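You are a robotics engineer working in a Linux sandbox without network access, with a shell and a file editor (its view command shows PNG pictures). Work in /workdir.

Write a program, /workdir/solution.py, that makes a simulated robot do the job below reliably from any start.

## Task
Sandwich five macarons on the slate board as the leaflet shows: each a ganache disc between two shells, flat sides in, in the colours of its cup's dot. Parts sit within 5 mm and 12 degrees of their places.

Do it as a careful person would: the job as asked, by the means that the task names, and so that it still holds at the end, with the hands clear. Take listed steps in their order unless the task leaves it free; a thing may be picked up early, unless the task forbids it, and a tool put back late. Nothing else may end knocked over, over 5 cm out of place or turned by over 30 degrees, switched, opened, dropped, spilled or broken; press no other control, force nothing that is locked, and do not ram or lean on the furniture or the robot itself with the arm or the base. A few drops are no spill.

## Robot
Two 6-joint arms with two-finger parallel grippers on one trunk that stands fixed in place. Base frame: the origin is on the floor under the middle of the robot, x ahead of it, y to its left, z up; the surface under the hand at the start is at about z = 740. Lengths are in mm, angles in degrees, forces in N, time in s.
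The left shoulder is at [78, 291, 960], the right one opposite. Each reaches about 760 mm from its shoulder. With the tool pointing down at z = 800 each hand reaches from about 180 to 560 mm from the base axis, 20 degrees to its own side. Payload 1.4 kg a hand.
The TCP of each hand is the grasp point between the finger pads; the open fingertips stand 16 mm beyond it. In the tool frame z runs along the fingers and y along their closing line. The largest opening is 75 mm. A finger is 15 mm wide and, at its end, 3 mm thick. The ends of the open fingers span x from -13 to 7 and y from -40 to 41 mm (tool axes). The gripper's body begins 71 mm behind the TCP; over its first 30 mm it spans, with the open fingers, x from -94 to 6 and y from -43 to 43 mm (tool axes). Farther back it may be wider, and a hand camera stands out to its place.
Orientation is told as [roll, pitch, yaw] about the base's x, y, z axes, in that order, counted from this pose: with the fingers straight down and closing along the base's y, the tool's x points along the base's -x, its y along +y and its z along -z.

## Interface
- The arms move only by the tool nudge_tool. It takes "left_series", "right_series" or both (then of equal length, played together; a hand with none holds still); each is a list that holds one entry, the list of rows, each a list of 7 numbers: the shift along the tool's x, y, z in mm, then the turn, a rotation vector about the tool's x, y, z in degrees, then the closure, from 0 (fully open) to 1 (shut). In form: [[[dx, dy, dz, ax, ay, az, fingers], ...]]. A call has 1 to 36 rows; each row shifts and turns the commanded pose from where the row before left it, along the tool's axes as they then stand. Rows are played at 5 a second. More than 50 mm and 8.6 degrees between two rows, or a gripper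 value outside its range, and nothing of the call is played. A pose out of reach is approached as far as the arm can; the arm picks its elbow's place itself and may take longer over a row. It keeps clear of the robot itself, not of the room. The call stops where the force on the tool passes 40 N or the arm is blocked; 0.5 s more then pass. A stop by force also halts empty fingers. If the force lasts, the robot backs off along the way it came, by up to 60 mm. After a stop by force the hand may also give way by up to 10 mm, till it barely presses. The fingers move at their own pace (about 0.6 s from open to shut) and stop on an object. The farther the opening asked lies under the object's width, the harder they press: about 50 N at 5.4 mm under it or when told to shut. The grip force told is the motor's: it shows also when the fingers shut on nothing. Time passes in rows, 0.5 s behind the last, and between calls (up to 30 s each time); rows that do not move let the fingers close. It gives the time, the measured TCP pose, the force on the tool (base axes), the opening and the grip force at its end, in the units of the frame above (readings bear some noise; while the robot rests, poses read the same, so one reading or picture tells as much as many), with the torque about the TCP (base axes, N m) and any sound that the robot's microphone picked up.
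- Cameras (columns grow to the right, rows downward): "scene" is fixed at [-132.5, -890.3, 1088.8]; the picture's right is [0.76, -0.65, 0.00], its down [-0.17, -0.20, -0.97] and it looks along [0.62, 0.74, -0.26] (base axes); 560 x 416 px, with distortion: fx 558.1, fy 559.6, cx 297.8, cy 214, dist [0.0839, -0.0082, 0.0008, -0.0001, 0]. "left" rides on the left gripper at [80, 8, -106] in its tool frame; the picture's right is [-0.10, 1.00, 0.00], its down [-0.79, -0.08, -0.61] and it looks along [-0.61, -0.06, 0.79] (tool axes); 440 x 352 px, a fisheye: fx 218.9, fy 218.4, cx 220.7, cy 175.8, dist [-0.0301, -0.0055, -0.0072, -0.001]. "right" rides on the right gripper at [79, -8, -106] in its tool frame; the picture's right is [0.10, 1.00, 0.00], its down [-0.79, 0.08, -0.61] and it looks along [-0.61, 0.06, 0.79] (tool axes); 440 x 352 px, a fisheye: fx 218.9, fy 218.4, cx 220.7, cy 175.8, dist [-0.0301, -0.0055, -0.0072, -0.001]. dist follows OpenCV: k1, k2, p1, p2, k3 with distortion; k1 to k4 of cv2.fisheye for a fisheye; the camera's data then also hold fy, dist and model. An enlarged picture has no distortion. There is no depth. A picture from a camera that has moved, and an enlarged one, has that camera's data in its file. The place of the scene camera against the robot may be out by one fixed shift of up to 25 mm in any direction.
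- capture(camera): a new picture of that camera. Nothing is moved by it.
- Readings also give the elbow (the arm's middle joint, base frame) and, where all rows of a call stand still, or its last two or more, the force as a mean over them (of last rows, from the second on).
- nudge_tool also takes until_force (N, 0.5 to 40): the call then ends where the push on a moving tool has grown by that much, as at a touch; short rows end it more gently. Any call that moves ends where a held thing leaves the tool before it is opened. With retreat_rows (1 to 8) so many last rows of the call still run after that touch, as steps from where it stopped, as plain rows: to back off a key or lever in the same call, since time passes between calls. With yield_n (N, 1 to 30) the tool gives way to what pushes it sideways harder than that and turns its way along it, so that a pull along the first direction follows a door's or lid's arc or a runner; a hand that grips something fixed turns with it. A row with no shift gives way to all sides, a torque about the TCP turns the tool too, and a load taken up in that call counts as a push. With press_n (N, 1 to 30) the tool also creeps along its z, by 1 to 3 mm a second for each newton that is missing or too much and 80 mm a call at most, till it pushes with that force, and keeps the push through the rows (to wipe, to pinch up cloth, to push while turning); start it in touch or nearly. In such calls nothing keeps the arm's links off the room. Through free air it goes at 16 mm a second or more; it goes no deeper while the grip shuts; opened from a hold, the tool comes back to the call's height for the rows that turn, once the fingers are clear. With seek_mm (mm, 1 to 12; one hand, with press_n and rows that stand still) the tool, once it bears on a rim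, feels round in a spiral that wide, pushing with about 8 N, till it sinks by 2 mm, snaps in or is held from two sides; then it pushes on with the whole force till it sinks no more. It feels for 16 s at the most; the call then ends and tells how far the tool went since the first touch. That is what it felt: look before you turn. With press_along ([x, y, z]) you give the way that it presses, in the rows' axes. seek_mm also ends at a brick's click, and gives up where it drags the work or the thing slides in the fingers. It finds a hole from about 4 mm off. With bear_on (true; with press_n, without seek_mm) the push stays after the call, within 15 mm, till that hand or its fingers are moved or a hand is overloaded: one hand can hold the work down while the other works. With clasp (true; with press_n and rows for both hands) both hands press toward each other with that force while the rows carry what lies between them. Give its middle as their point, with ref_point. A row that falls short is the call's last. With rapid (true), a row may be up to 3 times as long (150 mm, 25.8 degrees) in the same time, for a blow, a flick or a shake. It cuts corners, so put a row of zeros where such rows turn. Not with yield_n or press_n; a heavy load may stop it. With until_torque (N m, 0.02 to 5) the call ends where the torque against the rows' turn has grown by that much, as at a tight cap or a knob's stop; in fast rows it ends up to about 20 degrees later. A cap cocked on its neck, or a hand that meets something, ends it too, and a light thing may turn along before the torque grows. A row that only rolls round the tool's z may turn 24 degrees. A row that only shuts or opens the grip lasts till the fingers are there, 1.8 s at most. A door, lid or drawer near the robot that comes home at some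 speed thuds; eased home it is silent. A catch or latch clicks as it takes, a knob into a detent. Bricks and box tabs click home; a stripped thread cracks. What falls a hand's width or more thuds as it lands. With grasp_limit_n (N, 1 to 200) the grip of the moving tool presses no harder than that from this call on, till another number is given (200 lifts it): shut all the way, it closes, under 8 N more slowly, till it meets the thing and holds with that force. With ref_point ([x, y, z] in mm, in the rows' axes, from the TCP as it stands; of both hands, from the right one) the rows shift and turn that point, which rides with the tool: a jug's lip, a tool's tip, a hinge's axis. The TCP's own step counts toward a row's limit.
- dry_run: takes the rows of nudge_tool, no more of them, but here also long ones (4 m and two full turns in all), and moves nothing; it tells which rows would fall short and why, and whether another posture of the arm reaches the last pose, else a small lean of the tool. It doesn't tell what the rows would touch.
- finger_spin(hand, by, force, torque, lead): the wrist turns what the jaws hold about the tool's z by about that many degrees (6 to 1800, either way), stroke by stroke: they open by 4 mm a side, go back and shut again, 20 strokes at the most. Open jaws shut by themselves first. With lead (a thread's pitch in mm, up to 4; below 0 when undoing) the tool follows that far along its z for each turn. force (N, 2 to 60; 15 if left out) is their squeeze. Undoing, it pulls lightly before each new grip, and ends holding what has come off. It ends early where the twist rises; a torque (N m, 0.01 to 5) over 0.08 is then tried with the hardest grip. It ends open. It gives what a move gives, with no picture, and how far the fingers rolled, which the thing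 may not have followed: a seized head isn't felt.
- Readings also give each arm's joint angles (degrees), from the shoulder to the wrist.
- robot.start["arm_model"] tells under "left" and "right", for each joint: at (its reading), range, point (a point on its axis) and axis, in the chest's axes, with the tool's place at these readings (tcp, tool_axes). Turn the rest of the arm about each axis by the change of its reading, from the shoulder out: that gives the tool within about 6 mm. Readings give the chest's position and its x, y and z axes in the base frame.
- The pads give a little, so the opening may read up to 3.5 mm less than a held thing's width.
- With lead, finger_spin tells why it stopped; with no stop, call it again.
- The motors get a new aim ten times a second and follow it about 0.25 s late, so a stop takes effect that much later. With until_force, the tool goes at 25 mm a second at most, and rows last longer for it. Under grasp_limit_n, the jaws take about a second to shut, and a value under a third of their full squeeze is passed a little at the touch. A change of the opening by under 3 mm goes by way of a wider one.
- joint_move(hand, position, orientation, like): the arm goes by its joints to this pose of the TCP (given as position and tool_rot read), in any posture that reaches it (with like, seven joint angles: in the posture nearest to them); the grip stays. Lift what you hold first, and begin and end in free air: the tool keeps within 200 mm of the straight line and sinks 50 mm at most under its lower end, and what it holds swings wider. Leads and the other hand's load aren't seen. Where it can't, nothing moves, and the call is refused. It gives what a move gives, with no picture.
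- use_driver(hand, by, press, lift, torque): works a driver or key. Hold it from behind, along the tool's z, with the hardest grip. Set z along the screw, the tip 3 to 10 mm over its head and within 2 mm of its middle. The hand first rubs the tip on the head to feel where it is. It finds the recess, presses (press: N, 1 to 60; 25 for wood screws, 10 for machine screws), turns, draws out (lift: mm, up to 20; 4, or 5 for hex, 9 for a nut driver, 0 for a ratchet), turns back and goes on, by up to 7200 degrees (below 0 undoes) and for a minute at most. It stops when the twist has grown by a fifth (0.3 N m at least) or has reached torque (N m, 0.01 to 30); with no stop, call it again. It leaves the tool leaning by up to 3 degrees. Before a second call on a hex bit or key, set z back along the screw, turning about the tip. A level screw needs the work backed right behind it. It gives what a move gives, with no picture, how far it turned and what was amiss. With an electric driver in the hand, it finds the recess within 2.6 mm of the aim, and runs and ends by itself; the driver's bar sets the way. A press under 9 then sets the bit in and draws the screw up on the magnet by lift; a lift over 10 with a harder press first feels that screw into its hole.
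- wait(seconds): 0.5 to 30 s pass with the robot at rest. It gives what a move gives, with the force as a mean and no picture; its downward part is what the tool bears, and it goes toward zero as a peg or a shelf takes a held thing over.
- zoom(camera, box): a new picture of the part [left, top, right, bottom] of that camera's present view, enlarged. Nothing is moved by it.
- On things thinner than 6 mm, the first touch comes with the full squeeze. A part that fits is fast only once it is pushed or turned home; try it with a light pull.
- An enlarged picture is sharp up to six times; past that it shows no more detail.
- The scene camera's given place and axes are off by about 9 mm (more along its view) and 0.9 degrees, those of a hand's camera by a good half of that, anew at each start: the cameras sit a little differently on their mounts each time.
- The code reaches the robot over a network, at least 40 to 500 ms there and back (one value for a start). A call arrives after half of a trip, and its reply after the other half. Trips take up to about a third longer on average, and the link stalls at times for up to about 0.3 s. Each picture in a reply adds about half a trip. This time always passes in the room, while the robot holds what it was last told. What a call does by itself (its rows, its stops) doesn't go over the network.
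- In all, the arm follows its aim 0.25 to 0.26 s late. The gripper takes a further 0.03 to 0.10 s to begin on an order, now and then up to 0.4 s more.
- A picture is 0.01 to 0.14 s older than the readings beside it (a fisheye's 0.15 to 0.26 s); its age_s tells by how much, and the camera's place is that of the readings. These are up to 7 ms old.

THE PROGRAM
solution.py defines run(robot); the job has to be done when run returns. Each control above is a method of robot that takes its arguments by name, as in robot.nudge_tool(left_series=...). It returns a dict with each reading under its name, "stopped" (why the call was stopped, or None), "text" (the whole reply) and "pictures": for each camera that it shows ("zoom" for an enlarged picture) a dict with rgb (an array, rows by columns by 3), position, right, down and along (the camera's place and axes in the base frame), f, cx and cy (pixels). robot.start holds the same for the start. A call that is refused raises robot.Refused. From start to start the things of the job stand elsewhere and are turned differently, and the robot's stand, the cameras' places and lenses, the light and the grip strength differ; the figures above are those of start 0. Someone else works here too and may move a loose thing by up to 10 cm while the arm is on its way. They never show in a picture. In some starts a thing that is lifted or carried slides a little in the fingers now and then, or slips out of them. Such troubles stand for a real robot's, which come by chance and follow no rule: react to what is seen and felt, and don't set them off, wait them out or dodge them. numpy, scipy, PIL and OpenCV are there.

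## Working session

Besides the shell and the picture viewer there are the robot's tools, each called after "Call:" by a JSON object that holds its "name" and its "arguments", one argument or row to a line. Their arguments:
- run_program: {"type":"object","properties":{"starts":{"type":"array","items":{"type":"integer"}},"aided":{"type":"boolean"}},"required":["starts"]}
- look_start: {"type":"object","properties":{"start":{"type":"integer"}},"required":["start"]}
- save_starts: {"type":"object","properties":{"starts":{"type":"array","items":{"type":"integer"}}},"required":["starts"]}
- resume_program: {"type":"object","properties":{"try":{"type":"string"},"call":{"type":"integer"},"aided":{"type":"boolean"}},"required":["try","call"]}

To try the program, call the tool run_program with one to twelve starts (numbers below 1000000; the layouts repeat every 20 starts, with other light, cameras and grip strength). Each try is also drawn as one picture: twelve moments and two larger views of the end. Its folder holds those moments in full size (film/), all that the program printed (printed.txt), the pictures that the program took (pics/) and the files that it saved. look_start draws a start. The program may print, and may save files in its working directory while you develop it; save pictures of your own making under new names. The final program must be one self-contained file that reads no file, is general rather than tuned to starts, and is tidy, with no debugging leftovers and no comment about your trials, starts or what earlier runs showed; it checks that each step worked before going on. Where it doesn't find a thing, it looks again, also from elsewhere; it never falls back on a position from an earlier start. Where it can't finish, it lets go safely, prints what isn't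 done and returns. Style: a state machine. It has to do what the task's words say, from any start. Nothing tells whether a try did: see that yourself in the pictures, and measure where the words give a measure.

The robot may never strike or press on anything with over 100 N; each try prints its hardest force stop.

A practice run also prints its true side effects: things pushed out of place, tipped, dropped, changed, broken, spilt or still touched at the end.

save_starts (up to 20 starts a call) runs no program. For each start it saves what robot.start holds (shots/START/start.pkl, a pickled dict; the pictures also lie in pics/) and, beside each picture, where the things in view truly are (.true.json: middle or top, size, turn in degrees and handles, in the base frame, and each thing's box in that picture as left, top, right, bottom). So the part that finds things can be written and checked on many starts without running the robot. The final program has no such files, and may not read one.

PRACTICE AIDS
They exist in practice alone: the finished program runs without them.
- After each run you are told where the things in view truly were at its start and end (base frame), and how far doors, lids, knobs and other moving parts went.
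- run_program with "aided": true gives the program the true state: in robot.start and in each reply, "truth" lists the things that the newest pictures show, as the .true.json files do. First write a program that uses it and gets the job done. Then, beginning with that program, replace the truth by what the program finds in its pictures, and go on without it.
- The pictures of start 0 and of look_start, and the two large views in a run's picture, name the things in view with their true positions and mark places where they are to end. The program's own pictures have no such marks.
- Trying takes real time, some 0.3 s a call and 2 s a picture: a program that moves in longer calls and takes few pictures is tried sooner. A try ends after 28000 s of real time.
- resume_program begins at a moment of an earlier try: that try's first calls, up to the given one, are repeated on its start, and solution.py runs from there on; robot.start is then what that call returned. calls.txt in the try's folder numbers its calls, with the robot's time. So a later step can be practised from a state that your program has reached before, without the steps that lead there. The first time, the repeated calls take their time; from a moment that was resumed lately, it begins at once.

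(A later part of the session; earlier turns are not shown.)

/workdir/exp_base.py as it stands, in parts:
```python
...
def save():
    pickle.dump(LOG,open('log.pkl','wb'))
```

View /workdir/v/s313a.png

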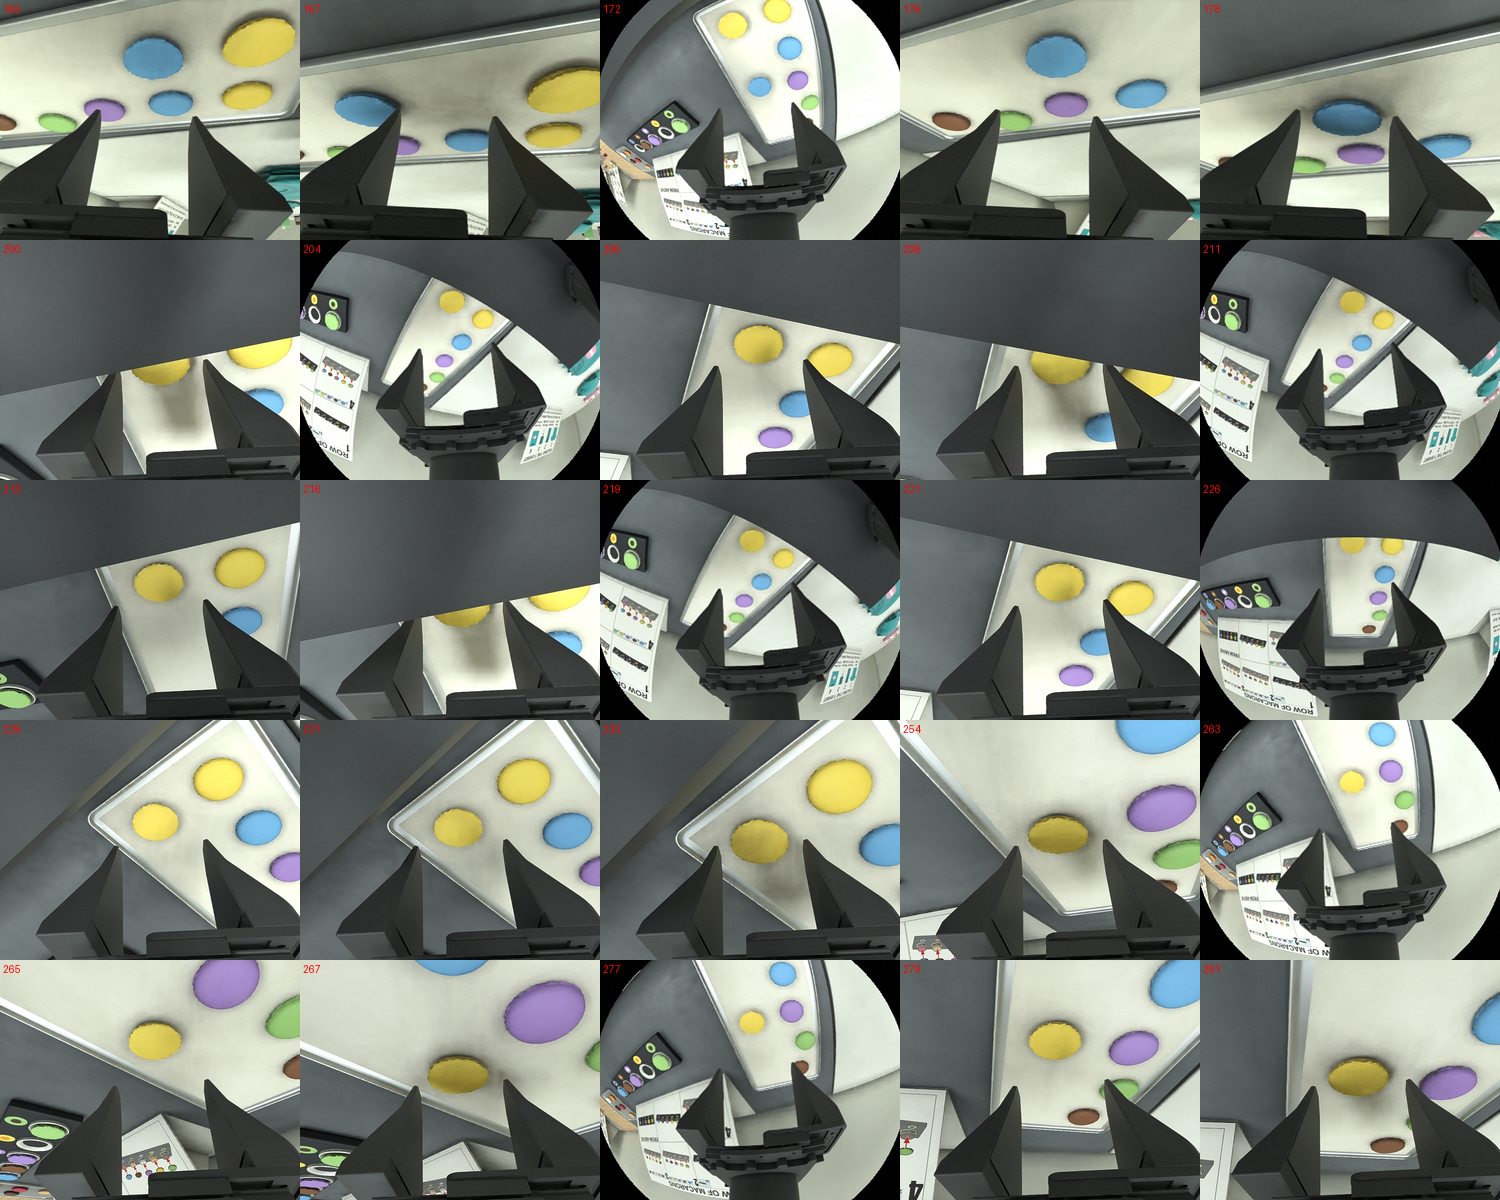

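View /workdir/v/s313b.png

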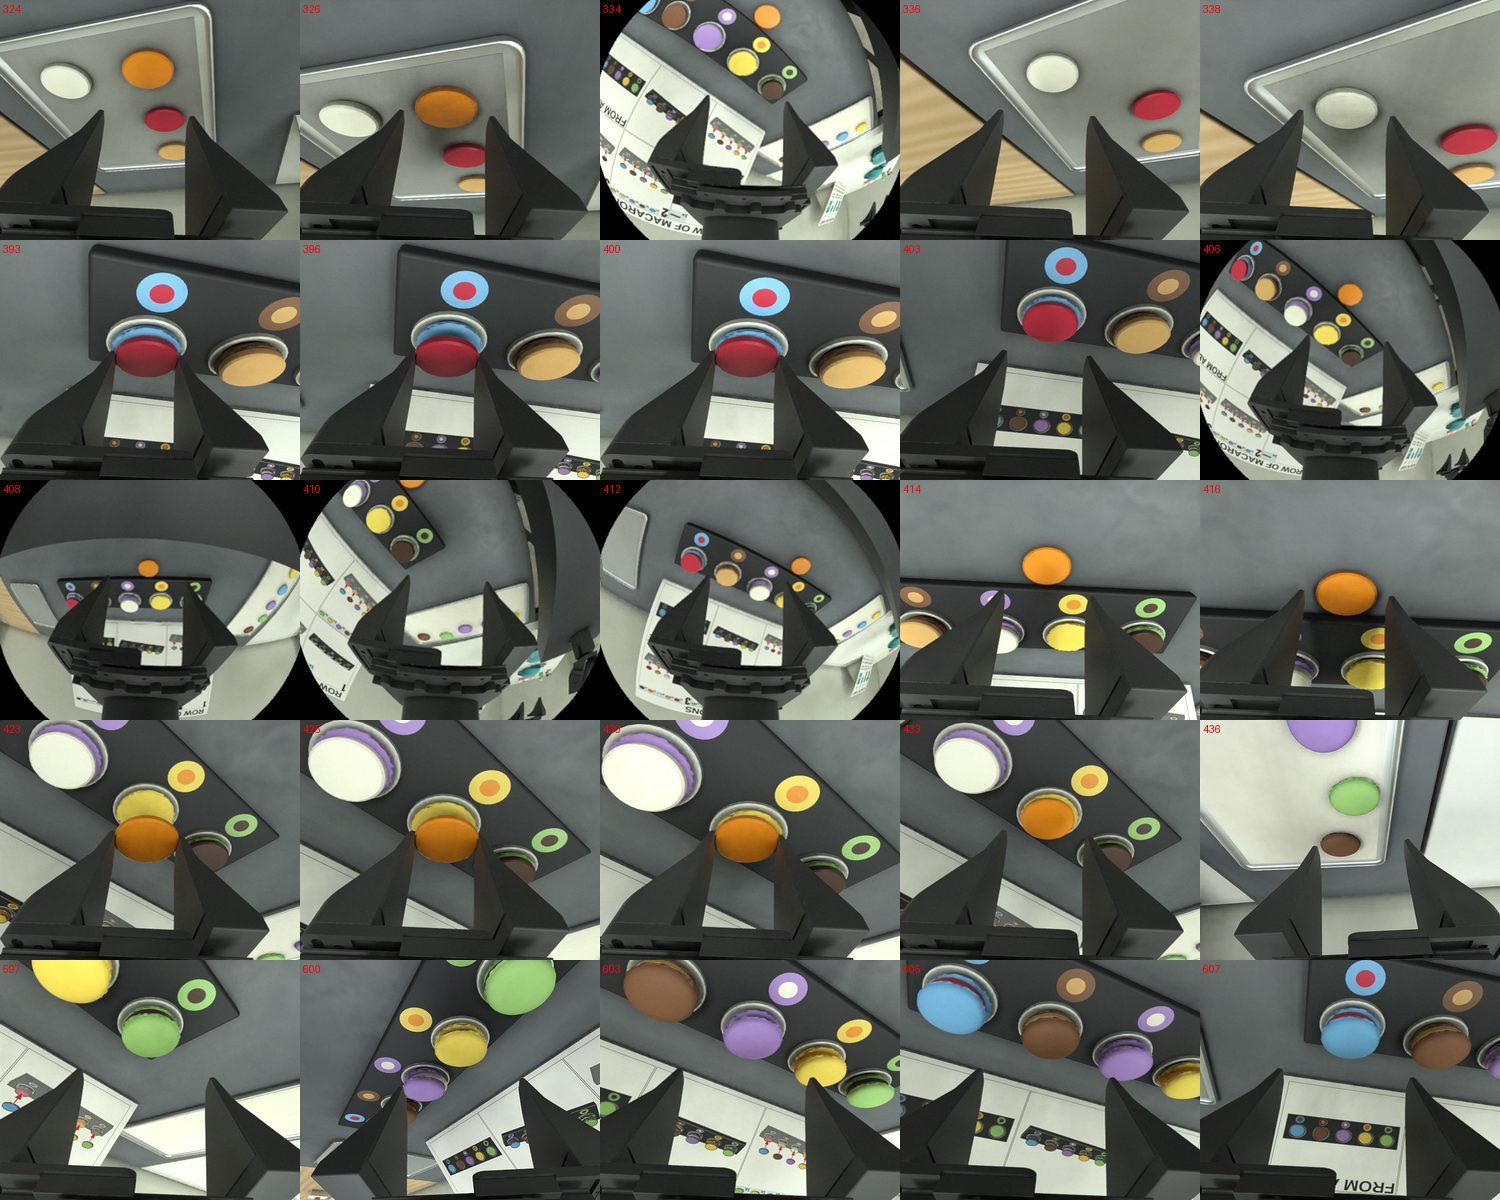

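```bash
cd /workdir && cat > sheet2.py <<'E'
import sys,glob,os,re
from PIL import Image,ImageDraw
# rows: two pictures before each late wide picture, that picture, and two after
rows=[]
for run in sys.argv[2:]:
    fs=sorted(glob.glob(f'runs/{run}/pics/*.png')); fs=[f for f in fs if not os.path.basename(f).startswith('000')]
    wide=[i for i,f in enumerate(fs) if 'zoom' not in f]
    skip=30 if '314' in run else 15
    last=-9
    for i in wide[skip:]:
        if i-last>1: rows.append((run,fs[i-2:i+3]))
        last=i
print(len(rows))
W,H=260,208
for p in range(0,len(rows),6):
    part=rows[p:p+6]
    im=Image.new('RGB',(W*5,H*len(part)))
    for r,(run,fs) in enumerate(part):
        for c,f in enumerate(fs):
            t=Image.open(f).convert('RGB').resize((W,H),Image.LANCZOS); ImageDraw.Draw(t).text((3,3),run[-3:]+' '+os.path.basename(f)[:3],fill=(255,0,0))
            im.paste(t,(W*c,H*r))
    im.save(f'{sys.argv[1]}{p//6}.png')
E
python3 sheet2.py v/late $(ls runs | grep '^03[56]' | grep -v 313); ls v/late*
```

```text
23
v/late0.png
v/late1.png
v/late2.png
v/late3.png
```

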